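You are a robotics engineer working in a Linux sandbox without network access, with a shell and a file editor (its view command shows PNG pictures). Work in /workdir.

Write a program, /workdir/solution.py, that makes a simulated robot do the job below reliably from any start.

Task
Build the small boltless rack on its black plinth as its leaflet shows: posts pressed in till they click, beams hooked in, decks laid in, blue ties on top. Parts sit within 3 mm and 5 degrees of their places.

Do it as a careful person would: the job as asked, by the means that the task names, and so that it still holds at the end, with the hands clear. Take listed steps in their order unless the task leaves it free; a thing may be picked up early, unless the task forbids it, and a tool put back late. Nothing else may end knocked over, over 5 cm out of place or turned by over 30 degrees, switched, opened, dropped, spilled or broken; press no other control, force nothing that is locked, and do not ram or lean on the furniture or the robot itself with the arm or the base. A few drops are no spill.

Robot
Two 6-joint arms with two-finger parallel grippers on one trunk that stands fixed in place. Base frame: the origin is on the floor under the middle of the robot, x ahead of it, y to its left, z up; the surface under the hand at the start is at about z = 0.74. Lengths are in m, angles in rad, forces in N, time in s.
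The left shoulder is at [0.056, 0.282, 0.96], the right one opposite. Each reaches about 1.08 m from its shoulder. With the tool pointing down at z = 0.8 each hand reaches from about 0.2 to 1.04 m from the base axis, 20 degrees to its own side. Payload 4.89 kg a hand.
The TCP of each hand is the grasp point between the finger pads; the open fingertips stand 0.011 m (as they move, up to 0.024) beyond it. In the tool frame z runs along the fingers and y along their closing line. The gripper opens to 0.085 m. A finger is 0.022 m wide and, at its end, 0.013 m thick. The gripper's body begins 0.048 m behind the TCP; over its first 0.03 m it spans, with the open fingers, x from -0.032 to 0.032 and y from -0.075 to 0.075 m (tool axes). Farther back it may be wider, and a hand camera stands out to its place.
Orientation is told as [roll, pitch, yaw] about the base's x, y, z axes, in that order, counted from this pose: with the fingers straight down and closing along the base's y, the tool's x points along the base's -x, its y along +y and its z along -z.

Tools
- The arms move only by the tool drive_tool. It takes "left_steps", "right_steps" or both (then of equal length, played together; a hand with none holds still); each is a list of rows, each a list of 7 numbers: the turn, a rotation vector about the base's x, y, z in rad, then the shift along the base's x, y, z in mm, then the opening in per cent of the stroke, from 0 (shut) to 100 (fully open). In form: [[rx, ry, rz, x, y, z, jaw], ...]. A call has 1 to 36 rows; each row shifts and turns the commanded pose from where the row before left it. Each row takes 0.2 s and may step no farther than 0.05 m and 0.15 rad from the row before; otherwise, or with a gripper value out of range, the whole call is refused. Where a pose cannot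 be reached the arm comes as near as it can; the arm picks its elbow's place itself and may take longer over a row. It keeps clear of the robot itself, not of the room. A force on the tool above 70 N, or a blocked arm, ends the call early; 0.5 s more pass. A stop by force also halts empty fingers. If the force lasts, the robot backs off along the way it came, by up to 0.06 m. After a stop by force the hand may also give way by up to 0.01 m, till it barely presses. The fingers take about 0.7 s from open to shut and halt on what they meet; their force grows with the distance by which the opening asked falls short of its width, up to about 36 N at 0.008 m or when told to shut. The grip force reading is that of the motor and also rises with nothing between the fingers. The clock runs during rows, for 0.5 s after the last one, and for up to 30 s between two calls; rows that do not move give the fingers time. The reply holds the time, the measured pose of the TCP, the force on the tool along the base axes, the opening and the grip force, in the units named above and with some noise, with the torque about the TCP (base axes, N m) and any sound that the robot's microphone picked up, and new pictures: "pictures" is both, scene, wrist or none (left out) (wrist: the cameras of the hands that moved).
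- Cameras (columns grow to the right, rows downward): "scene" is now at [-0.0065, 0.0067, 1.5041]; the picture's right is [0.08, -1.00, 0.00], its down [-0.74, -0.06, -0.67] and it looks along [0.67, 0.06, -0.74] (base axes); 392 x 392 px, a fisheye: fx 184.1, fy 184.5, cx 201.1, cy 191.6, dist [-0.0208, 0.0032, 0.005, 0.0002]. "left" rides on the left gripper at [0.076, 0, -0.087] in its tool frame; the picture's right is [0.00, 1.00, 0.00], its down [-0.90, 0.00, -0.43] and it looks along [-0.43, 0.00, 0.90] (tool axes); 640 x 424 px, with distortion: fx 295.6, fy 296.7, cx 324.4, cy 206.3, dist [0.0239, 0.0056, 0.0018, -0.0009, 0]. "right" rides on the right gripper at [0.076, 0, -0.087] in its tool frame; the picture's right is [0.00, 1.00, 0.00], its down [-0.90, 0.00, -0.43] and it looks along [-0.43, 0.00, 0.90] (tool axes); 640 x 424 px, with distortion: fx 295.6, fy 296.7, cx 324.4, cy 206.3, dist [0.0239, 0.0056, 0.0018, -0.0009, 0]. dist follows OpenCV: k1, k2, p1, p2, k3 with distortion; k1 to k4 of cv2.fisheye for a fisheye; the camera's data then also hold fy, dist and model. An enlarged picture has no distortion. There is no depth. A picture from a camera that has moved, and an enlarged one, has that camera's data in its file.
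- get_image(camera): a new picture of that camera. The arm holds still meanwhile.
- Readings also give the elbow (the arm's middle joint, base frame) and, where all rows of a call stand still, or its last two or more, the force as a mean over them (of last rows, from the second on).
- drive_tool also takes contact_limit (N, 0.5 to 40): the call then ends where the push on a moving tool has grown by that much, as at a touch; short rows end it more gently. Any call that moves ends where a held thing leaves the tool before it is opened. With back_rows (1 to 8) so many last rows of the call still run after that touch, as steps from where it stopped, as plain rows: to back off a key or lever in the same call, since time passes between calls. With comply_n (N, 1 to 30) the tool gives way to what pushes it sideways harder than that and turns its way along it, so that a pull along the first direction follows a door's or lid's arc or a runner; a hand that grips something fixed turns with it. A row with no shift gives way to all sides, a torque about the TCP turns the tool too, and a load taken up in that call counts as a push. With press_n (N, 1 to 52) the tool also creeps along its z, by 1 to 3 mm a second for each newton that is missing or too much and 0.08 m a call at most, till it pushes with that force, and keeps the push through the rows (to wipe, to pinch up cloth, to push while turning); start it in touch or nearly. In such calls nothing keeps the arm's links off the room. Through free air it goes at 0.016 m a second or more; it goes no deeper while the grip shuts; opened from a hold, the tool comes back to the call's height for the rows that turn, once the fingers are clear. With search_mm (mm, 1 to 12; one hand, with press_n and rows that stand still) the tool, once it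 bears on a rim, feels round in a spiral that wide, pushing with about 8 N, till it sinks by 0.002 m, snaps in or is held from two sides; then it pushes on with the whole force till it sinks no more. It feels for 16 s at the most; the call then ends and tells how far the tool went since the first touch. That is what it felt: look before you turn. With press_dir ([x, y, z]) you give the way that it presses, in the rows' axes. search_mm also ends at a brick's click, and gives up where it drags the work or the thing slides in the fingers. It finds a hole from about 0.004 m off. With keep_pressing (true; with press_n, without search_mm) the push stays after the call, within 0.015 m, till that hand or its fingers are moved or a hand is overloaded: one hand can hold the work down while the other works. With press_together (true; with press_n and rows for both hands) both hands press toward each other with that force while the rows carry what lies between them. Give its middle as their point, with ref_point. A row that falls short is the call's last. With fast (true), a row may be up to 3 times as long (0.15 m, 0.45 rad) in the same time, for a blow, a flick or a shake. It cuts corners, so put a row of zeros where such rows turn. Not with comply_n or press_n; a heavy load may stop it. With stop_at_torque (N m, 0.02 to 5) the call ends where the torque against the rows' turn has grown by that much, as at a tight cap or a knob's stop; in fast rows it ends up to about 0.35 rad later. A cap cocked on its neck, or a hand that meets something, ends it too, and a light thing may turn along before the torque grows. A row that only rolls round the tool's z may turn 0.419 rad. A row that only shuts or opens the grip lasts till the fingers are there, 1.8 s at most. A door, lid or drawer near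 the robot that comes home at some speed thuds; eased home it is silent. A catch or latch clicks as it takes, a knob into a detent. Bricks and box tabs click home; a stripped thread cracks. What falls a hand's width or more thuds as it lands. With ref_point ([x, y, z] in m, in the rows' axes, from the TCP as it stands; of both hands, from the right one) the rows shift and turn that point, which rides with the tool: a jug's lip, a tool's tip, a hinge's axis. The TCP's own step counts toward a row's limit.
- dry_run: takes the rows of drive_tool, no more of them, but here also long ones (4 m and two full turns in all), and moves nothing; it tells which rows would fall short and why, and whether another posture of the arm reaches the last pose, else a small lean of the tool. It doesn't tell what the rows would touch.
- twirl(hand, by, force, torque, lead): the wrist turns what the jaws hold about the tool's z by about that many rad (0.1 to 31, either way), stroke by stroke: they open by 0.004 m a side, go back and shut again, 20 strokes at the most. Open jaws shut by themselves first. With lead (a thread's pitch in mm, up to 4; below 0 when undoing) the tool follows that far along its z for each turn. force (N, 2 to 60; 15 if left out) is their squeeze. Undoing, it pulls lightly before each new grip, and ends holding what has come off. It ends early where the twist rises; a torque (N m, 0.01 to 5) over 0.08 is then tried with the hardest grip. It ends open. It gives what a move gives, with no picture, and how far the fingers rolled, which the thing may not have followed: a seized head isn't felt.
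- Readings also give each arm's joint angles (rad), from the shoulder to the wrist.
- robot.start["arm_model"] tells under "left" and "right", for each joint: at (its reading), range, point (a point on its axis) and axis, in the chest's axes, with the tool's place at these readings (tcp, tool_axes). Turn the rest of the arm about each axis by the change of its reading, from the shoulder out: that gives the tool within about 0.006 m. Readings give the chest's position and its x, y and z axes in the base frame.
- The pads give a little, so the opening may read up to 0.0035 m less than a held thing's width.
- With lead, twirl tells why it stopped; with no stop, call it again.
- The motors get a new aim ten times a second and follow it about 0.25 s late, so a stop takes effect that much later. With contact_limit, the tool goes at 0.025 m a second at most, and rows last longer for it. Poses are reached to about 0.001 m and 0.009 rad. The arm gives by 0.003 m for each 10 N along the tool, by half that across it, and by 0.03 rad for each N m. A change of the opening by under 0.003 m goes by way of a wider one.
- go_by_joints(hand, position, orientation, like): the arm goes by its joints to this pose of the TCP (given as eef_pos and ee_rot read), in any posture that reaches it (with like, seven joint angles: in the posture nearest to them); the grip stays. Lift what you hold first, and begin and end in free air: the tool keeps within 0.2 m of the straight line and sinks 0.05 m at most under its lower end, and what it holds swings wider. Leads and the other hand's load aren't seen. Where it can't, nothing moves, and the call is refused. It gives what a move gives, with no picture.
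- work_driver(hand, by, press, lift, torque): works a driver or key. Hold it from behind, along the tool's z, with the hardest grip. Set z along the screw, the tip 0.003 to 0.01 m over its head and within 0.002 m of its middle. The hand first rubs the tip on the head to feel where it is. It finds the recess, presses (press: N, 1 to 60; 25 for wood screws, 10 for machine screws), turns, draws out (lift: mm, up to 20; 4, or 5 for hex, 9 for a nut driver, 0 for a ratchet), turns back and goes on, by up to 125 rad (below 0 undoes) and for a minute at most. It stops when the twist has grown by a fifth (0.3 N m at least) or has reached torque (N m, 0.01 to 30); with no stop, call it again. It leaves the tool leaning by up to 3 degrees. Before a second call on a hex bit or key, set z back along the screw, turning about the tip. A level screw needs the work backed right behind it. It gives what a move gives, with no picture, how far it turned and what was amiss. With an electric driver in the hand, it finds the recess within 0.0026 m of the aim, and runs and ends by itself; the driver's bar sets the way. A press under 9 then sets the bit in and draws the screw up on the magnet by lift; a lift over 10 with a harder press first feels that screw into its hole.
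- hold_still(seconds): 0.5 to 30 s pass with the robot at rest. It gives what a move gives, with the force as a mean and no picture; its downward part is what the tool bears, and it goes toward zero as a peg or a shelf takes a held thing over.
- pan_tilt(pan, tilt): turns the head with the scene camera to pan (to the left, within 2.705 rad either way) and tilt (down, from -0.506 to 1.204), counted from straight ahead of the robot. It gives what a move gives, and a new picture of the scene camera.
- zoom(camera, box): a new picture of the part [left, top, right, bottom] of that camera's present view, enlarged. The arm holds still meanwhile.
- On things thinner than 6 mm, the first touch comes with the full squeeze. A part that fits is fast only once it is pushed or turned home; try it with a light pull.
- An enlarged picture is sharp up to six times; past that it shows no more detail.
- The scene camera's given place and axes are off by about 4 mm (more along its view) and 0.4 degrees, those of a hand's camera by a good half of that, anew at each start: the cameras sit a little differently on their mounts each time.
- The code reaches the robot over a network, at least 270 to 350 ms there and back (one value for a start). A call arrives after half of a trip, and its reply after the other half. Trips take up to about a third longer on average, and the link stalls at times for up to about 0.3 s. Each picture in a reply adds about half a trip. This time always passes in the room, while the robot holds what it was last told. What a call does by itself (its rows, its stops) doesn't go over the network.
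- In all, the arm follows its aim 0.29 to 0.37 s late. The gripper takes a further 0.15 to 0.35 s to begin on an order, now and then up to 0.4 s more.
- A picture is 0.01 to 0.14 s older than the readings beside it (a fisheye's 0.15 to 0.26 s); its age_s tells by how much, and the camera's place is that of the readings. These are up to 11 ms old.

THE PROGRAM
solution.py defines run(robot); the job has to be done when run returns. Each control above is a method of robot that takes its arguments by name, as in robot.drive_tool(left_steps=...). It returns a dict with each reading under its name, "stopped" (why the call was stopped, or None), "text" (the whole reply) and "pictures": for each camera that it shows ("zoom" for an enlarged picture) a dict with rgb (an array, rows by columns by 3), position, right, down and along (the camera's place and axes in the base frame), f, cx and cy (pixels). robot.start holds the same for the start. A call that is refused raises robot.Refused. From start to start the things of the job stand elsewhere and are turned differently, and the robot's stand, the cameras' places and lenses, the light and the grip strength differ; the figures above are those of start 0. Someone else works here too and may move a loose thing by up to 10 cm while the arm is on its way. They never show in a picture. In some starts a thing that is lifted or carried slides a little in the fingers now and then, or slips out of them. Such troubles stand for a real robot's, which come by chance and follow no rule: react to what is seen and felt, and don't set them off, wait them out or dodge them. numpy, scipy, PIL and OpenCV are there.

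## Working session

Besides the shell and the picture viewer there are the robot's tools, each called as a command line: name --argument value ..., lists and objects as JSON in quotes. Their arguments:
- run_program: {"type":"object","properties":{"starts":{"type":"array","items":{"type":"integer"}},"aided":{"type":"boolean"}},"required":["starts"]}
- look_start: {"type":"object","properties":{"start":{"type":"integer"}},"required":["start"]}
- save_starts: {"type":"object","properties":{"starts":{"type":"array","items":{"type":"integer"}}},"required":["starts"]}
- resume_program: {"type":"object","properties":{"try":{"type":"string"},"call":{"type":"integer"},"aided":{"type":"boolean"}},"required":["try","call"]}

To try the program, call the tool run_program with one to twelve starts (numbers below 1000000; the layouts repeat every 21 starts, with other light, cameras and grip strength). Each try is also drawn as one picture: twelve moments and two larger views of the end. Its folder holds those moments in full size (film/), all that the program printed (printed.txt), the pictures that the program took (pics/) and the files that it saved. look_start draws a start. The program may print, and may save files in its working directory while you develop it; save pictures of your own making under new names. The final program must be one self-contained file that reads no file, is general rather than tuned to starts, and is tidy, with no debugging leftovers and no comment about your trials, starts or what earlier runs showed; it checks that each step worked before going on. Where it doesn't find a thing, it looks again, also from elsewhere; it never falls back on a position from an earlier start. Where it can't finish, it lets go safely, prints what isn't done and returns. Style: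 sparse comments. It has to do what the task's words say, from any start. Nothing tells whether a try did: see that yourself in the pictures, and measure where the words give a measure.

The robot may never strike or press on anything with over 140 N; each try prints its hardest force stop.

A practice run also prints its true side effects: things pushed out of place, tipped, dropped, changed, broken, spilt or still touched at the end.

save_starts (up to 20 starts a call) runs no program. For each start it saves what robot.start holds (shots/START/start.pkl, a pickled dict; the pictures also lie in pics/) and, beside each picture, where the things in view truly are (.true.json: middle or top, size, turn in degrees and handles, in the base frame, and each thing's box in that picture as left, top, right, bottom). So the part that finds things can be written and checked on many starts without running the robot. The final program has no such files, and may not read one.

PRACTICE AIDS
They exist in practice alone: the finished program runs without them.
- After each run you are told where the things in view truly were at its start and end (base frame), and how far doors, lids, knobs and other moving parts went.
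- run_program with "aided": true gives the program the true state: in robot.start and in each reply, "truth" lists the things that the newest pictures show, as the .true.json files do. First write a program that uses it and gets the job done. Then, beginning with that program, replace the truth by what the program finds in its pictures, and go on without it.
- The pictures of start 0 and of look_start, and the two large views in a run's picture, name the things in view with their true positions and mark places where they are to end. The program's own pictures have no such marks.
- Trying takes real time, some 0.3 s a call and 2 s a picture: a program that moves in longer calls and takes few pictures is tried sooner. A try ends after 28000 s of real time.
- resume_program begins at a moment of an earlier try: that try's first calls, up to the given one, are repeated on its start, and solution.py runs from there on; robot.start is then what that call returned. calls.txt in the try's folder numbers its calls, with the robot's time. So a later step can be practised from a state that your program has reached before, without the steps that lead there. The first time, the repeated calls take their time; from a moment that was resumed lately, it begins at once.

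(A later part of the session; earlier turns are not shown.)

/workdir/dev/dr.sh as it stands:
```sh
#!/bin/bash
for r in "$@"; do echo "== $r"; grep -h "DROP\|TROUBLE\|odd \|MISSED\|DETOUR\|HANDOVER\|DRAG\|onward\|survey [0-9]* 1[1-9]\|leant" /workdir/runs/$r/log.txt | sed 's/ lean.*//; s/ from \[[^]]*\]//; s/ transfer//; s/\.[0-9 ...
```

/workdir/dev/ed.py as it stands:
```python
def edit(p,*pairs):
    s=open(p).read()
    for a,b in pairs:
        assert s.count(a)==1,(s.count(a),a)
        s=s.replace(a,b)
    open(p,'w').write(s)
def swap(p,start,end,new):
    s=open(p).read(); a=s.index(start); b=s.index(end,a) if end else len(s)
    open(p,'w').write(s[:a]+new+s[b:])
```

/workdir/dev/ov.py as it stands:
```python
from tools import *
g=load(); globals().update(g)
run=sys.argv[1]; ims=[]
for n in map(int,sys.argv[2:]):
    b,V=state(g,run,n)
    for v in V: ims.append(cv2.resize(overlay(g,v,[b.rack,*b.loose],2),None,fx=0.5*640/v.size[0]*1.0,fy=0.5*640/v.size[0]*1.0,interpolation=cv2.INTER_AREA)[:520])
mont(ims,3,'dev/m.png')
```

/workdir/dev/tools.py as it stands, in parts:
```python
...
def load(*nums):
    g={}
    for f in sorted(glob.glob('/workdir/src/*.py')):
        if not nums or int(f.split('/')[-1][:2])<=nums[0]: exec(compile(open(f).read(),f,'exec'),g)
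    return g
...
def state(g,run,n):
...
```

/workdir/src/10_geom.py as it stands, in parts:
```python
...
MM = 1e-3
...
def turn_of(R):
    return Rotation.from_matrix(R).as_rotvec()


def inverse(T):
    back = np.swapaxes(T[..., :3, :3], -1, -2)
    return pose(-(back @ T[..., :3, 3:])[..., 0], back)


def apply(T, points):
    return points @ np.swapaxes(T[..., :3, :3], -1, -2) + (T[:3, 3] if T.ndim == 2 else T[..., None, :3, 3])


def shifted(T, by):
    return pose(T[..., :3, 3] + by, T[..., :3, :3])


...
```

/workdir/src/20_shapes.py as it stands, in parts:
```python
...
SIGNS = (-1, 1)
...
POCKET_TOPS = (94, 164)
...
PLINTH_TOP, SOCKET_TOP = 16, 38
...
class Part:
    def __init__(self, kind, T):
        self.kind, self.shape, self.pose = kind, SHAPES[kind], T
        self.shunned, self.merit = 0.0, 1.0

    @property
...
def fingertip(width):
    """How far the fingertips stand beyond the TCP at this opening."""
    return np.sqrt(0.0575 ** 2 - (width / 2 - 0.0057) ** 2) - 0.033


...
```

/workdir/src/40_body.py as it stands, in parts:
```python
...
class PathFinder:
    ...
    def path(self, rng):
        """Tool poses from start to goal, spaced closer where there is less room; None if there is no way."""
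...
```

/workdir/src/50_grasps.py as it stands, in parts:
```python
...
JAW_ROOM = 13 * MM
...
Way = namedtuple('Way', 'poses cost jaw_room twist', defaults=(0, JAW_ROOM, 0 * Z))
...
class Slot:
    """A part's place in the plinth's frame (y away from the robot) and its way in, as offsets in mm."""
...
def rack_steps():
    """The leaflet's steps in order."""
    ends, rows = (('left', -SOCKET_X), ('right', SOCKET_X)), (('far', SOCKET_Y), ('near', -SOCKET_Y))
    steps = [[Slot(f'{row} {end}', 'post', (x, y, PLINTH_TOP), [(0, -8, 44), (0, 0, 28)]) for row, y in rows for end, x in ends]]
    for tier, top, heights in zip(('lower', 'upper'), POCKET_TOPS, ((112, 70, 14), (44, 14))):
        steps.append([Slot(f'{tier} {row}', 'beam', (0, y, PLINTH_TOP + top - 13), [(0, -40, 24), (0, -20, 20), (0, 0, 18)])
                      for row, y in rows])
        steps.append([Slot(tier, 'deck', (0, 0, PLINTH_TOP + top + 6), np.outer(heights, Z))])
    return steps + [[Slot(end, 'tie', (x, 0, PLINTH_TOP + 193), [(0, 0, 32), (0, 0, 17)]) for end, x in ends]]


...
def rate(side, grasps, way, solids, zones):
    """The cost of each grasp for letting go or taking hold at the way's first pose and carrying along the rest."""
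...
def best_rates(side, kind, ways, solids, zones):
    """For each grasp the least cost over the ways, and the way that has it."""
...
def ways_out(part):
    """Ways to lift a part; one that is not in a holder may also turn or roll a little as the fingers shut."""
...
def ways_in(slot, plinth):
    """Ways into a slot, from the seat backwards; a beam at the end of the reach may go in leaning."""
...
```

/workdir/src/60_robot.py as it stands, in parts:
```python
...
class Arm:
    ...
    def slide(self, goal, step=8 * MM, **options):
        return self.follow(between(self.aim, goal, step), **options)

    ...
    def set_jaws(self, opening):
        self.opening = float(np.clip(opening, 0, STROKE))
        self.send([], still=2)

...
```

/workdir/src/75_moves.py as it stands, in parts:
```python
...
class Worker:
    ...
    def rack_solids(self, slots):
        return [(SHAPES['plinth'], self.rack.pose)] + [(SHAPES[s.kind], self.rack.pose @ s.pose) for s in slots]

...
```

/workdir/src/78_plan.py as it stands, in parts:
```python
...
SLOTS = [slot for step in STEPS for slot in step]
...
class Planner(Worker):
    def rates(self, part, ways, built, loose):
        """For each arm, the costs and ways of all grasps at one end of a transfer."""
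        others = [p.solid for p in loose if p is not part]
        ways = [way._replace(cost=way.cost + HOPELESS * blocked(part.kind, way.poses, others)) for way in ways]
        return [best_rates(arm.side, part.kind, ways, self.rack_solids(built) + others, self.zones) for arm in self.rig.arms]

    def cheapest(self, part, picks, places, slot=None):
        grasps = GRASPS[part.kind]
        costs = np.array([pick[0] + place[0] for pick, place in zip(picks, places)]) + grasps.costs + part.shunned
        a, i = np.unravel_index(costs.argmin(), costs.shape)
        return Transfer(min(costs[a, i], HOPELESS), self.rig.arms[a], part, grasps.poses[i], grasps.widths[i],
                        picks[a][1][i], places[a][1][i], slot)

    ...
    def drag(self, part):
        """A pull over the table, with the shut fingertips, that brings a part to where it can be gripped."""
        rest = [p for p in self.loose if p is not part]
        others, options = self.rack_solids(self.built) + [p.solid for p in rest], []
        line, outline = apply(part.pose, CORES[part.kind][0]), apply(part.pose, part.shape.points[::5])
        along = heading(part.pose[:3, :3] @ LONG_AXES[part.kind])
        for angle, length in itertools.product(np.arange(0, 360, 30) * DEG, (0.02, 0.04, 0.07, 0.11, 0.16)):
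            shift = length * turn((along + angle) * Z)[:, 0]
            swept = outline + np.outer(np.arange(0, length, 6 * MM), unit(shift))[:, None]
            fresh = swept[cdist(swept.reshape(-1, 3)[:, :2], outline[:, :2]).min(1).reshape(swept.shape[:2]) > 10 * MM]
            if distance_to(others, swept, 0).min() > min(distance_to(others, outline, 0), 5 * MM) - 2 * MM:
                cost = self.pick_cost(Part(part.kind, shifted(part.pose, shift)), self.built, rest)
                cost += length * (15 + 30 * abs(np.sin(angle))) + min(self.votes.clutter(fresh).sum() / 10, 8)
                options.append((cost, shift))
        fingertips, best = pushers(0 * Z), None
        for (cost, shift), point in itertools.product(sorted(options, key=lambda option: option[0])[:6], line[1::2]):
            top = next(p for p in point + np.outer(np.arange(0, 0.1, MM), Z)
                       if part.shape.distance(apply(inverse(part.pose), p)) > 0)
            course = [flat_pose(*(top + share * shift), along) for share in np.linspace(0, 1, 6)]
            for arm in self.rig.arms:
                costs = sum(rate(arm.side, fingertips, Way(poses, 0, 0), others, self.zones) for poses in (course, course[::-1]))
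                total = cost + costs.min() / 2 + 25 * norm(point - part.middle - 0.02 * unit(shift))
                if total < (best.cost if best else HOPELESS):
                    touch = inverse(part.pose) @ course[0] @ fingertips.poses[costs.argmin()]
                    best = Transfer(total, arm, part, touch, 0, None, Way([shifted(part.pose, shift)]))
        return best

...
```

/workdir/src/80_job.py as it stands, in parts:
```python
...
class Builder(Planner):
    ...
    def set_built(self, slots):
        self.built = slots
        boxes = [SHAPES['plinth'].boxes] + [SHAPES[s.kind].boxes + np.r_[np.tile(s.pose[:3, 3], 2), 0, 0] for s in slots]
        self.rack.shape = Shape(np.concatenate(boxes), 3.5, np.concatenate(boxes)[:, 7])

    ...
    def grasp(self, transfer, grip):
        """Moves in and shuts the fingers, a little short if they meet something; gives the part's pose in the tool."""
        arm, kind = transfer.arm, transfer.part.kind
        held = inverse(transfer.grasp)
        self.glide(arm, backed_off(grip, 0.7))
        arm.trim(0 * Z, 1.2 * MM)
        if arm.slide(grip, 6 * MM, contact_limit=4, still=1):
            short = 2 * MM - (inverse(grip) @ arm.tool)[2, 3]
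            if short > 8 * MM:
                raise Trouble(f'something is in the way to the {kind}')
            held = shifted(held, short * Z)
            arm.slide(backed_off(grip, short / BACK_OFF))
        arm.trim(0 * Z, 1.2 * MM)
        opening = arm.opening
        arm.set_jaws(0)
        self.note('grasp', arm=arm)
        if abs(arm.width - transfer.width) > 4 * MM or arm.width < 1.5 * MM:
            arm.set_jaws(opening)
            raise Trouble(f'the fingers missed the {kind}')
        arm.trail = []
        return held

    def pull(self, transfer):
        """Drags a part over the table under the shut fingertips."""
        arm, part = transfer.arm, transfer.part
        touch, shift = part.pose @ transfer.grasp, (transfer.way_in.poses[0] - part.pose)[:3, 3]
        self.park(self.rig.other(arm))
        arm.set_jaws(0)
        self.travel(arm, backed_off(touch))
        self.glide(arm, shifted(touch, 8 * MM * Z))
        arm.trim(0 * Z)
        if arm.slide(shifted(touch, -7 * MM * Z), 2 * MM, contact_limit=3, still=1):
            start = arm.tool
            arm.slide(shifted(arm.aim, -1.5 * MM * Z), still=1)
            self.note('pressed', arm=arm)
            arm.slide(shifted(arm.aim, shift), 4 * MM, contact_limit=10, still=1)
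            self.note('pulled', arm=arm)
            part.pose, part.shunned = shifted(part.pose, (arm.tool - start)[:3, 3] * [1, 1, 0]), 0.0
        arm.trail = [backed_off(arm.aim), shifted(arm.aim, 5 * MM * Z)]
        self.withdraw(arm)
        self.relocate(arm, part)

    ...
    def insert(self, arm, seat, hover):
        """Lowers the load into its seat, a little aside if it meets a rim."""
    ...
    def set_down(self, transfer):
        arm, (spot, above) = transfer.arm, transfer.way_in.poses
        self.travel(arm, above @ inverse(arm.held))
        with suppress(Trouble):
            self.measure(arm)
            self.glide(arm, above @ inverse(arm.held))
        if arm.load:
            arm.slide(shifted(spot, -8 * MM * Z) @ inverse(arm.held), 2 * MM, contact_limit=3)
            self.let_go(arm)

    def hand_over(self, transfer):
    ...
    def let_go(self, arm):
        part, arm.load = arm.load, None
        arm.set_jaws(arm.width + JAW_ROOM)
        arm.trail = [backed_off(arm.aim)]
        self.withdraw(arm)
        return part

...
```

run_program --starts '[105,113,123]' --aided true

```text
start 105: the program crashed; ended at 1355 s after 411 calls; force stops 0; side effects: none; picture: runs/027_start105/film.png
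truly, at the start (base frame, m): rack plinth middle [0.898, -0.072, 0.759], turned -93.0 degrees; rack beam middle [0.654, -0.085, 0.761], turned -90.0 degrees; rack beam middle [0.691, -0.085, 0.761], turned -90.0 degrees; rack deck middle [0.7, -0.325, 0.757], turned -84.0 degrees; rack beam middle [0.728, -0.085, 0.761], turned -90.0 degrees; rack beam middle [0.765, -0.085, 0.761], turned -90.0 degrees; rack deck middle [0.899, -0.308, 0.757], turned -4.0 degrees; end tie middle [0.674, 0.18, 0.75], turned -6.0 degrees; end tie middle [0.753, 0.123, 0.75], turned 13.0 degrees; rack post middle [1.021, 0.044, 0.842], turned -97.0 degrees; rack post middle [0.86, 0.163, 0.85], turned -116.0 degrees; rack post middle [1.043, 0.107, 0.842], turned -161.0 degrees; rack post middle [0.883, 0.22, 0.85], turned -25.0 degrees
truly, at the end (base frame, m): rack plinth middle [0.898, -0.072, 0.759], turned -93.0 degrees; rack beam middle [0.654, -0.085, 0.761], turned -90.0 degrees; rack beam middle [0.691, -0.085, 0.761], turned -90.0 degrees; rack deck middle [0.7, -0.325, 0.757], turned -84.0 degrees; rack beam middle [0.728, -0.085, 0.761], turned -90.0 degrees; rack beam middle [0.769, -0.085, 0.762], turned -90.0 degrees; rack deck middle [0.899, -0.308, 0.757], turned -4.0 degrees; end tie middle [0.674, 0.18, 0.75], turned -6.0 degrees; end tie middle [0.753, 0.123, 0.75], turned 13.0 degrees; rack post middle [0.84, -0.179, 0.859], turned -93.0 degrees; rack post middle [0.944, -0.184, 0.859], turned 87.0 degrees; rack post middle [1.043, 0.108, 0.842], turned -160.0 degrees; rack post middle [0.996, 0.117, 0.757], turned 75.0 degrees; blue tray middle [0.945, 0.48, 0.76], turned -90.0 degrees; lip balm box middle [1.215, 0.205, 0.779], turned -89.0 degrees; lip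 balm box middle [1.219, 0.135, 0.779], turned -85.0 degrees
Setback: the post slipped out of the fingers
Setback: the post slipped out of the fingers
Setback: the post slipped out of the fingers
Setback: something is in the way to the post
Setback: the post slipped out of the fingers
Setback: something is in the way to the post
Setback: something is in the way to the post
Setback: something is in the way to the post
Setback: something is in the way to the post
stuck: something is in the way to the post

start 113: the program crashed; ended at 603 s after 210 calls; force stops 0; side effects: cr post3 on the floor; cr beam00 on the floor; picture: runs/027_start113/film.png
truly, at the start (base frame, m): rack plinth middle [0.868, -0.056, 0.759], turned -89.0 degrees; rack beam middle [0.623, -0.05, 0.753], turned -94.0 degrees; rack beam middle [0.656, 0.154, 0.753], turned -58.0 degrees; rack deck middle [0.71, -0.327, 0.757], turned -114.0 degrees; rack beam middle [0.728, -0.085, 0.761], turned -90.0 degrees; rack beam middle [0.765, -0.085, 0.761], turned -90.0 degrees; rack deck middle [0.908, -0.315, 0.757], turned -88.0 degrees; end tie middle [0.783, 0.167, 0.75], turned 179.0 degrees; end tie middle [0.74, 0.165, 0.75], turned -2.0 degrees; rack post middle [1.057, 0.215, 0.75], turned 102.0 degrees; rack post middle [0.995, 0.272, 0.842], turned 80.0 degrees; rack post middle [0.862, 0.334, 0.782], turned 91.0 degrees; rack post middle [0.743, 0.065, 0.842], turned 81.0 degrees
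truly, at the end (base frame, m): rack plinth middle [0.868, -0.056, 0.759], turned -89.0 degrees; rack beam middle [0.483, 0.138, 0.005], turned -109.0 degrees; rack beam middle [0.646, 0.148, 0.745], turned -58.0 degrees; rack deck middle [0.71, -0.327, 0.757], turned -114.0 degrees; rack beam middle [0.732, -0.086, 0.762], turned -90.0 degrees; rack beam middle [0.765, -0.085, 0.761], turned -90.0 degrees; rack deck middle [0.908, -0.315, 0.757], turned -88.0 degrees; end tie middle [0.783, 0.167, 0.75], turned 179.0 degrees; end tie middle [0.74, 0.165, 0.75], turned -2.0 degrees; rack post middle [0.922, -0.165, 0.859], turned 91.0 degrees; rack post middle [0.814, 0.053, 0.859], turned 90.0 degrees; rack post middle [0.918, 0.055, 0.859], turned -90.0 degrees
Setback: the post slipped out of the fingers
on the floor

start 123: the program crashed; ended at 1507 s after 514 calls; force stops 0; side effects: cr deck0 was dropped, not set down; cr beam11 was dropped, not set down; cr deck1 was dropped, not set down; picture: runs/027_start123/film.png
truly, at the start (base frame, m): rack plinth middle [0.893, -0.1, 0.759], turned -88.0 degrees; rack beam middle [0.654, -0.085, 0.761], turned -90.0 degrees; rack beam middle [0.691, -0.085, 0.761], turned -90.0 degrees; rack deck middle [0.712, -0.358, 0.757], turned -9.0 degrees; rack beam middle [0.728, -0.085, 0.761], turned -90.0 degrees; rack beam middle [0.696, -0.25, 0.753], turned -5.0 degrees; rack deck middle [0.93, -0.357, 0.757], turned -86.0 degrees; end tie middle [0.671, 0.177, 0.75], turned 18.0 degrees; end tie middle [0.773, 0.122, 0.75], turned 24.0 degrees; rack post middle [0.859, 0.249, 0.843], turned -132.0 degrees; rack post middle [0.667, 0.059, 0.842], turned 55.0 degrees; rack post middle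 [1.017, 0.168, 0.842], turned -133.0 degrees; rack post middle [0.978, 0.285, 0.842], turned 8.0 degrees; white tray middle [0.73, 0.44, 0.76], turned -90.0 degrees
truly, at the end (base frame, m): rack plinth middle [0.893, -0.1, 0.759], turned -88.0 degrees; rack beam middle [0.842, -0.102, 0.85], turned -88.0 degrees; rack beam middle [0.691, -0.085, 0.761], turned -90.0 degrees; rack deck middle [0.912, -0.132, 0.804], turned -89.0 degrees; rack beam middle [0.728, -0.085, 0.761], turned -90.0 degrees; rack beam middle [0.946, -0.098, 0.85], turned -88.0 degrees; rack deck middle [0.887, -0.1, 0.877], turned -90.0 degrees; end tie middle [0.671, 0.177, 0.75], turned 18.0 degrees; end tie middle [0.773, 0.122, 0.75], turned 24.0 degrees; rack post middle [0.837, 0.008, 0.859], turned -87.0 degrees; rack post middle [0.95, -0.208, 0.859], turned 93.0 degrees; rack post middle [0.941, 0.012, 0.859], turned -87.0 degrees; rack post middle [0.846, -0.212, 0.859], turned 93.0 degrees; counter rack leaflet middle [1.174, -0.223, 0.873], turned -89.0 degrees; lip balm box middle [1.215, 0.065, 0.779], turned -92.0 degrees
Setback: the beam slipped out of the fingers
Setback: the deck slipped out of the fingers
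Setback: the deck slipped out of the fingers
Setback: no way to bring a deck to its place
Setback: the right hand met something
Setback: the right hand met something
Setback: the right hand met something
stuck: the right hand met something
```

```bash
cd /workdir && dev/dr.sh 027_start105 027_start113 027_start123
```

```text
== 027_start105
DROP post 4 18 [884 51 812|-0 -0 -107]
TROUBLE 35 the post slipped out of the fingers
   odd post[883 -17 773 t90 y-83] off 2 t90 m0.70
DROP post 30 35 [908 -170 802|-2 7 -98]
TROUBLE 71 the post slipped out of the fingers
   MISSED beam[769 -85 762 t23 y-90] off 4 t0 m0.64
   odd post[815 -65 779 t83 y-120] off 1 t83 m0.68
DROP post 10 18 [889 114 817|-4 9 -75]
TROUBLE 189 the post slipped out of the fingers
   MISSED beam[769 -85 762 t23 y-90] off 5 t0 m0.68
   odd post[1002 61 755 t92 y-120] off 2 t92 m0.64
210 642 DETOUR post left cost 2 grasp [0 20 11|58 58 -75] twist 0
TROUBLE 218 something is in the way to the post
   MISSED beam[769 -85 762 t23 y-90] off 5 t0 m0.67
240 747 DETOUR post left cost 3 grasp [0 20 44|58 -58 75] twist 0
DROP post 7 29 [894 182 824|91 29 33]
TROUBLE 254 the post slipped out of the fingers
   MISSED beam[769 -85 762 t23 y-90] off 5 t0 m0.70
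   odd post[996 117 757 t90 y75] off 2 t90 m0.67
275 863 HANDOVER post left cost 3 grasp [-16 0 45|0 75 0] twist 0
TROUBLE 283 something is in the way to the post
   MISSED beam[769 -85 762 t23 y-90] off 4 t0 m0.69
305 970 HANDOVER post left cost 3 grasp [-17 0 17|0 90 0] twist 0
TROUBLE 315 something is in the way to the post
   MISSED beam[769 -85 762 t23 y-90] off 4 t0 m0.70
337 1082 HANDOVER post left cost 3 grasp [-17 0 17|127 -0 127] twist 0
TROUBLE 347 something is in the way to the post
   MISSED beam[769 -85 762 t23 y-90] off 4 t0 m0.67
370 1199 HANDOVER post left cost 3 grasp [-16 0 45|109 0 142] twist 0
TROUBLE 380 something is in the way to the post
   MISSED beam[769 -85 762 t23 y-90] off 4 t0 m0.70
403 1309 HANDOVER post left cost 3 grasp [-18 0 6|0 60 0] twist 0
TROUBLE 411 something is in the way to the post
== 027_start113
   odd post[1057 215 750 t90 y102] off 1 t90 m0.68
   odd post[862 334 782 t70 y91] off 1 t70 m0.72
40 130 DETOUR post left cost 4 grasp [0 20 11|58 58 -75] twist 0
DROP post 5 16 [740 14 826|0 7 -91]
TROUBLE 172 the post slipped out of the fingers
   MISSED beam[483 138 5 t90 y-109] off 758 t91 m0.86
== 027_start123
DROP beam 16 37 [780 -224 1097|-3 -4 -23]
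TROUBLE 173 the beam slipped out of the fingers
   odd beam[756 -252 745 t90 y-14] off 1 t90 m0.83
194 481 HANDOVER beam left cost 8 grasp [-58 23 20|-20 116 -116] twist 0
226 583 onward lower far beam right cost 2 grasp [2 -0 33|-0 -170 -0] twist 0
DROP deck 25 29 [877 -108 976|0 2 92]
TROUBLE 321 the deck slipped out of the fingers
   MISSED deck[915 -140 806 t115 y-93] off 223 t0 m0.76
DROP deck 24 27 [889 -99 975|-0 0 92]
TROUBLE 371 the deck slipped out of the fingers
   MISSED deck[915 -141 805 t122 y-90] off 88 t5 m0.75
409 1100 DRAG deck right cost 5 grasp [38 30 37|117 118 8] twist 0
TROUBLE 419 no way to bring a deck to its place
   MISSED deck[915 -141 805 t122 y-90] off 15 t58 m0.62
439 1217 DRAG deck right cost 12 grasp [-87 -23 24|-112 -83 -79] twist 0
TROUBLE 442 the right hand met something
   MISSED deck[915 -135 805 t121 y-89] off 17 t59 m0.70
   odd deck[888 -101 877 t5 y-90] off 2 t5 m0.80
463 1311 DRAG deck right cost 12 grasp [-86 -23 24|-109 -82 -77] twist 0
TROUBLE 466 the right hand met something
   MISSED deck[914 -135 805 t121 y-89] off 15 t58 m0.70
487 1393 DRAG deck right cost 12 grasp [-86 -23 24|-110 -83 -77] twist 0
TROUBLE 490 the right hand met something
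   MISSED deck[914 -134 805 t122 y-89] off 15 t57 m0.69
511 1480 DRAG deck right cost 12 grasp [-86 -22 25|-110 -84 -76] twist 0
TROUBLE 514 the right hand met something
```

```bash
cd /workdir && for f in runs/01[5-9]_*/log.txt runs/02[0-5]_*/log.txt; do grep -B3 "slipped out" $f 2>/dev/null | grep "TROUBLE\|call" | sed "s#^#$(echo $f | cut -d/ -f2) #" | cut -c1-110; done | head -50; cd dev; grep prelook ../runs/027_start105/log.txt | tail -2 | cut -c1-100; cd ..; python3 dev/ov.py 027_start105 $(grep prelook runs/027_start105/log.txt | tail -1 | sed 's/.* v//')
```

```text
021_start23     call 474 drive_tool stopped in row 11 (right hand): the held thing left the tool; the commande
021_start23 TROUBLE 474 the tie slipped out of the fingers
021_start28     call 68 drive_tool stopped in row 18 (right hand): the held thing left the tool; the commanded
021_start28 TROUBLE 68 the post slipped out of the fingers
023_start30     call 324 drive_tool  heard: thud
023_start30 TROUBLE 324 the beam slipped out of the fingers
023_start34     call 69 drive_tool stopped in row 10 (left hand): the held thing left the tool; the commanded 
023_start34 TROUBLE 69 the post slipped out of the fingers
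024_start30     call 71 drive_tool stopped in row 8 (right hand): the held thing left the tool; the commanded 
024_start30 TROUBLE 71 the beam slipped out of the fingers
024_start30     call 346 drive_tool stopped in row 19 (right hand): the held thing left the tool; the commande
024_start30 TROUBLE 346 the tie slipped out of the fingers
025_start35     call 36 drive_tool stopped in row 8 (left hand): the held thing left the tool; the commanded p
025_start35 TROUBLE 36 the post slipped out of the fingers
025_start41     call 217 drive_tool stopped in row 6 (right hand): the held thing left the tool; the commanded
025_start41 TROUBLE 217 the beam slipped out of the fingers
  376 1237 prelook [0.7 0.3 0.4|0.1 -0.3 -0.7] 0.65 0.85 v25
  408 1345 prelook [-0.4 -0.1 0.2|-0.1 -0.0 -0.5] 0.60 0.80 v27
```

View /workdir/dev/m.png

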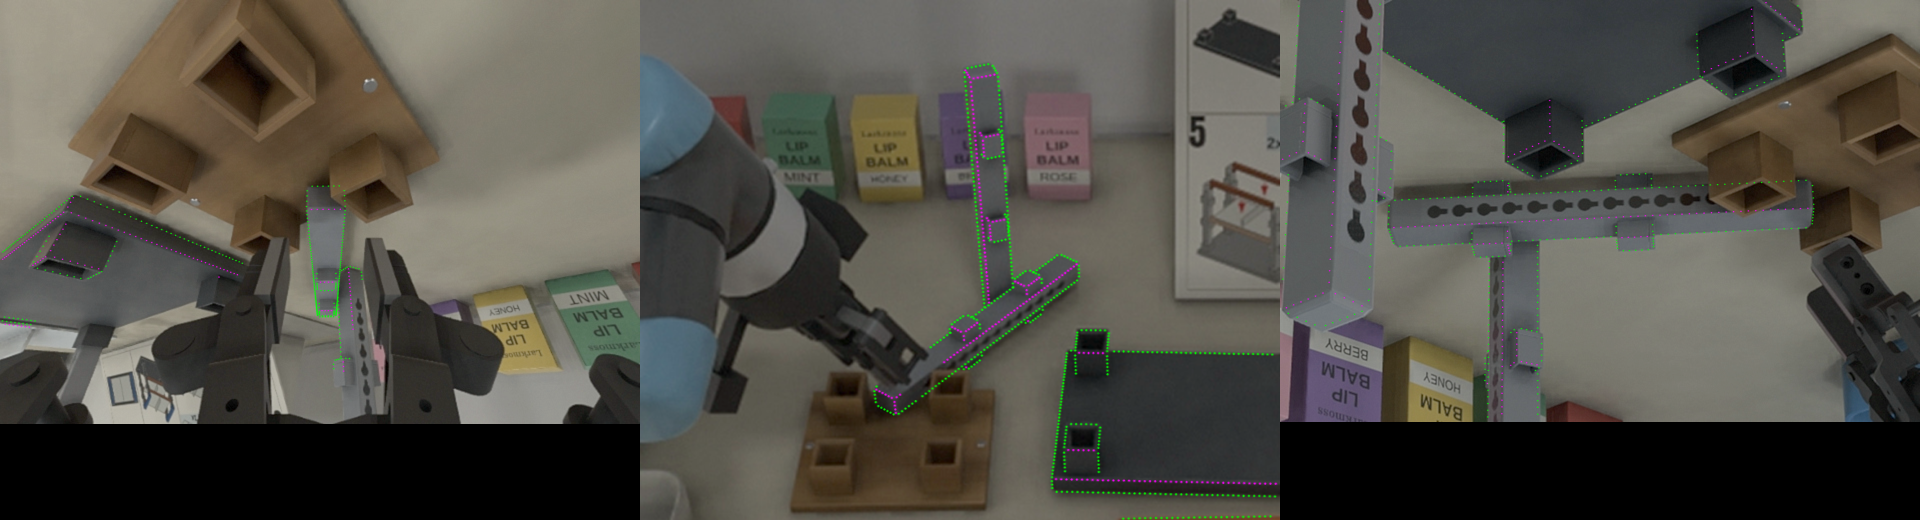

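```bash
cd /workdir && python3 - <<'E'
import sys; sys.path.insert(0,'dev')
from ed import *
edit('src/20_shapes.py',("        self.shunned, self.merit = 0.0, 1.0\n","""        self.merit = 1.0
        self.start_afresh()

    def start_afresh(self):
        \"\"\"Forgets which grasps failed and what the fingers bumped into round the part.\"\"\"
        self.shunned, self.bumps = 0.0, []
"""))
edit('src/78_plan.py',("""        return [best_rates(arm.side, part.kind, ways, self.rack_solids(built) + others, self.zones) for arm in self.rig.arms]""",
"""        solids = self.rack_solids(built) + others + part.bumps
        return [best_rates(arm.side, part.kind, ways, solids, self.zones) for arm in self.rig.arms]"""),
("""        others, options = self.rack_solids(self.built) + [p.solid for p in rest], []""","""        others, options = self.rack_solids(self.built) + [p.solid for p in rest], []"""),
("costs = sum(rate(arm.side, fingertips, Way(poses, 0, 0), others, self.zones) for poses in (course, course[::-1]))",
"costs = sum(rate(arm.side, fingertips, way, others + part.bumps, self.zones) for way in ways)"),
("""            for arm in self.rig.arms:
                costs = sum(""","""            ways = Way(course, 0, 0), Way(course[::-1], 0, 0)
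            for arm in self.rig.arms:
                costs = sum("""))
edit('src/80_job.py',("""            if short > 8 * MM:
""","""            if short > 8 * MM:
                tips = np.outer(SIGNS, (arm.width / 2 + 6.5 * MM) * Y) + (fingertip(arm.width) + 6 * MM) * Z
                transfer.part.bumps.append(np.c_[apply(arm.tool, tips), [8 * MM] * 2])
"""),
("""            part.pose, part.shunned = shifted(part.pose, (arm.tool - start)[:3, 3] * [1, 1, 0]), 0.0
""","""            part.pose = shifted(part.pose, (arm.tool - start)[:3, 3] * [1, 1, 0])
            part.start_afresh()
"""),
("""        part, arm.load = arm.load, None
        arm.set_jaws(arm.width + JAW_ROOM)
""","""        part, arm.load = arm.load, None
        arm.set_jaws(arm.width + JAW_ROOM)
"""),
("""            arm.slide(shifted(spot, -8 * MM * Z) @ inverse(arm.held), 2 * MM, contact_limit=3)
            self.let_go(arm)
""","""            arm.slide(shifted(spot, -8 * MM * Z) @ inverse(arm.held), 2 * MM, contact_limit=3)
            self.let_go(arm).start_afresh()
"""))
swap('src/50_grasps.py',"    for tier, top, heights in zip(","    return steps +","""    beam_way, deck_way = [(0, -40, 24), (0, -20, 20), (0, 0, 18)], [(0, -135, 28), (0, -50, 24), (0, 0, 14)]
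    for tier, top in zip(('lower', 'upper'), POCKET_TOPS):
        steps.append([Slot(f'{tier} {row}', 'beam', (0, y, PLINTH_TOP + top - 13), beam_way) for row, y in rows])
        steps.append([Slot(tier, 'deck', (0, 0, PLINTH_TOP + top + 6), deck_way)])
""")
E
cat > dev/q9.py <<'E'
from tools import *
g=load(); globals().update(g)
def pp(T): return '[%s|%s]' % (' '.join('%.0f' % v for v in T[:3, 3] * 1000), ' '.join('%.0f' % v for v in np.degrees(turn_of(T[:3, :3]))))
for run in sys.argv[1:]:
    n=int(sorted(glob.glob(f'/workdir/runs/{run}/v*.pkl'))[0][-7:-4]); b,V=state(g,run,n); decks=[p for p in b.loose if p.kind=='deck']; out=[]
    for k in (6,9):
        b.set_built(SLOTS[:k]); b.loose=decks
        for p in decks:
            t=b.cheapest(p,b.rates(p,ways_out(p),b.built,b.loose),b.rates(p,ways_in(SLOTS[k],b.rack.pose),b.built,b.loose)); out.append('%.1f'%t.cost)
    print(run,pp(b.rack.pose),*out)
E
cd dev; python3 q9.py $(cd ../runs; ls -d 021_* 023_* 025_*)
```

```text
021_start23 [895 -173 740|-0 -0 -77] 0.1 0.0 0.2 0.0
021_start25 [890 -136 740|-0 0 -90] 0.1 0.0 0.1 0.0
021_start26 [758 -20 740|-0 0 -139] 0.1 0.1 0.1 0.1
021_start27 [768 19 740|0 0 -141] 0.1 0.1 0.1 0.1
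021_start28 [896 -122 740|-0 -0 -89] 0.0 0.0 0.0 0.0
021_start29 [868 -56 740|-0 -0 -89] 0.0 0.0 0.0 0.0
023_start25 [890 -136 740|-0 -0 -90] 0.1 0.0 0.1 0.0
023_start30 [900 -86 740|0 0 -91] 0.0 0.0 0.0 0.0
023_start31 [874 -16 740|-0 0 -83] 0.0 0.0 0.1 0.1
023_start32 [912 -89 740|-0 -0 -88] 0.0 0.0 0.3 0.3
023_start33 [726 71 740|-0 0 -140] 0.1 0.1 0.1 0.1
023_start34 [872 -117 740|-0 -0 -89] 0.0 0.0 0.0 0.0
025_start35 [897 -118 740|0 -0 -100] 0.0 0.0 0.0 0.0
025_start36 [873 13 740|-0 -0 -93] 0.0 0.1 0.2 0.5
025_start37 [891 -85 740|-0 -0 -90] 0.0 0.2 0.0 0.2
025_start38 [935 -156 740|-0 0 -98] 0.0 0.0 0.3 0.3
025_start39 [894 -100 740|0 -0 -88] 0.2 0.0 0.2 0.0
025_start40 [890 15 740|-0 -0 -90] 0.1 0.4 0.4 0.5
025_start41 [882 -68 740|-0 -0 -97] 0.0 0.0 0.0 0.0
```

```bash
cd /workdir; ls; wc -l src/*.py; cat dev/mk.sh; cat dev/log.py
```

```text
dev
pics
runs
shots
solution.py
src
start0
   86 src/10_geom.py
  104 src/20_shapes.py
  248 src/30_vision.py
  193 src/40_body.py
  155 src/50_grasps.py
  150 src/60_robot.py
  232 src/70_find.py
   96 src/75_moves.py
  226 src/78_plan.py
  491 src/80_job.py
 1981 total
#!/bin/bash
# usage: mk.sh [dev files]  -> solution.py
cd /workdir; cat src/*.py "$@" > solution.py; python3 -m pyflakes solution.py 2>/dev/null; python3 -c "compile(open('solution.py').read(),'s','exec')"; wc -l solution.py


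import pickle, time, sys, traceback
np.set_printoptions(precision=2, suppress=True, linewidth=200)
def pp(T): return '[%s|%s]' % (' '.join('%.1f' % v for v in T[:3, 3] * 1000), ' '.join('%.1f' % v for v in np.degrees(turn_of(T[:3, :3]))))
LOG = []; TEXT = open('log.txt', 'w')
def say(*a):
    print(*a, file=TEXT, flush=True)
def pack(v, rig):
    who = 'scene' if v.camera is rig.head else [a.name for a in rig.arms if a.camera is v.camera][0]
    return dict(who=who, jpg=cv2.imencode('.jpg', v.rgb.astype(np.uint8), [cv2.IMWRITE_JPEG_QUALITY, 98, cv2.IMWRITE_JPEG_SAMPLING_FACTOR, cv2.IMWRITE_JPEG_SAMPLING_FACTOR_444])[1], given=v.given, focal=v.focal, centre=v.centre, lens=v.lens, fisheye=v.fisheye, balls=v.balls,
                screens=[(s.boxes, T) for s, T in v.screens], err=v.camera.error.copy(), expected=v.camera.expected.copy(), tone=v.camera.table_tone)
def note(self, tag, *args, views=None, arm=None, transfer=None):
    rig = self.rig
    out = [pp(a) if np.shape(a) == (4, 4) else '%.2f' % a if isinstance(a, float) else str(a) for a in args]
    if transfer:
        t = transfer; G = t.grasp
        out += [t.slot.name if t.slot else ('HANDOVER ' if t.taker else 'DETOUR ' if t.width else 'DRAG ') + t.part.kind, t.arm.name, 'cost %.1f' % t.cost, 'from', pp(t.part.pose), 'grasp', pp(G), 'twist %.0f' % (t.way_out.cost / 0.3 if t.way_out else 0),
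                'lean %.0f' % np.degrees(np.arccos(min(1, t.way_in.poses[0][2, 2]))), 'tool', pp(t.way_in.poses[0] @ G @ pose(rotation=TOOL_DOWN))]
        if t.taker: out += ['taker', pp(t.taker.grasp), pp(t.way_in.poses[0] @ t.taker.grasp @ pose(rotation=TOOL_DOWN))]
    if arm:
        out += ['F', arm.force, 'T', arm.reading('torque'), 'w %.1f' % (arm.width * 1000), 'load', pp(inverse(self.rack.pose) @ arm.load.pose) if arm.load else '', (rig.reply["stopped"] or "")[:17]]
    if views:
        LOG.append(dict(tag=tag, n=len(LOG), views=[pack(v, rig) for v in views], rack=(self.rack.pose, [s.name for s in self.built]), loose=[(p.kind, p.pose) for p in self.loose],
                        arms=[(a.tool, a.width, a.load and self.loose.index(a.load)) for a in rig.arms]))
        pickle.dump(LOG[-1], open('v%03d.pkl' % (len(LOG) - 1), 'wb')); LOG[-1] = None
        out.append('v%d' % (len(LOG) - 1))
    say('%s%d %.0f' % ('' if transfer else '  ', CALLS[0], rig.reply['time_s']), tag, *out)
Builder.note = note
CALLS = [0]; LIMIT = [2400]
_call = Rig.call
def call(self, tool, **a):
    CALLS[0] += 1
    r = _call(self, tool, **a)
    heard = [l for l in r['text'].split('\n') if l and not l.startswith(('time_s', 'left_', 'right_', 'chest', 'head pan', 'left joints', 'right joints', 'stopped in', 'hardest', 'stops so')) and tool == 'drive_tool']
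    if r.get('time_s', 0) > LIMIT[0]: raise SystemExit('too long')
    st = r.get("stopped") or ""
    if heard or st and "as much as was asked" not in st: say("    call", CALLS[0], tool, st, *[h[:150] for h in heard])
    return r
Rig.call = call
_init = Trouble.__init__
def tinit(self, *a):
    _init(self, *a); say('TROUBLE', CALLS[0], *a)
Trouble.__init__ = tinit
```

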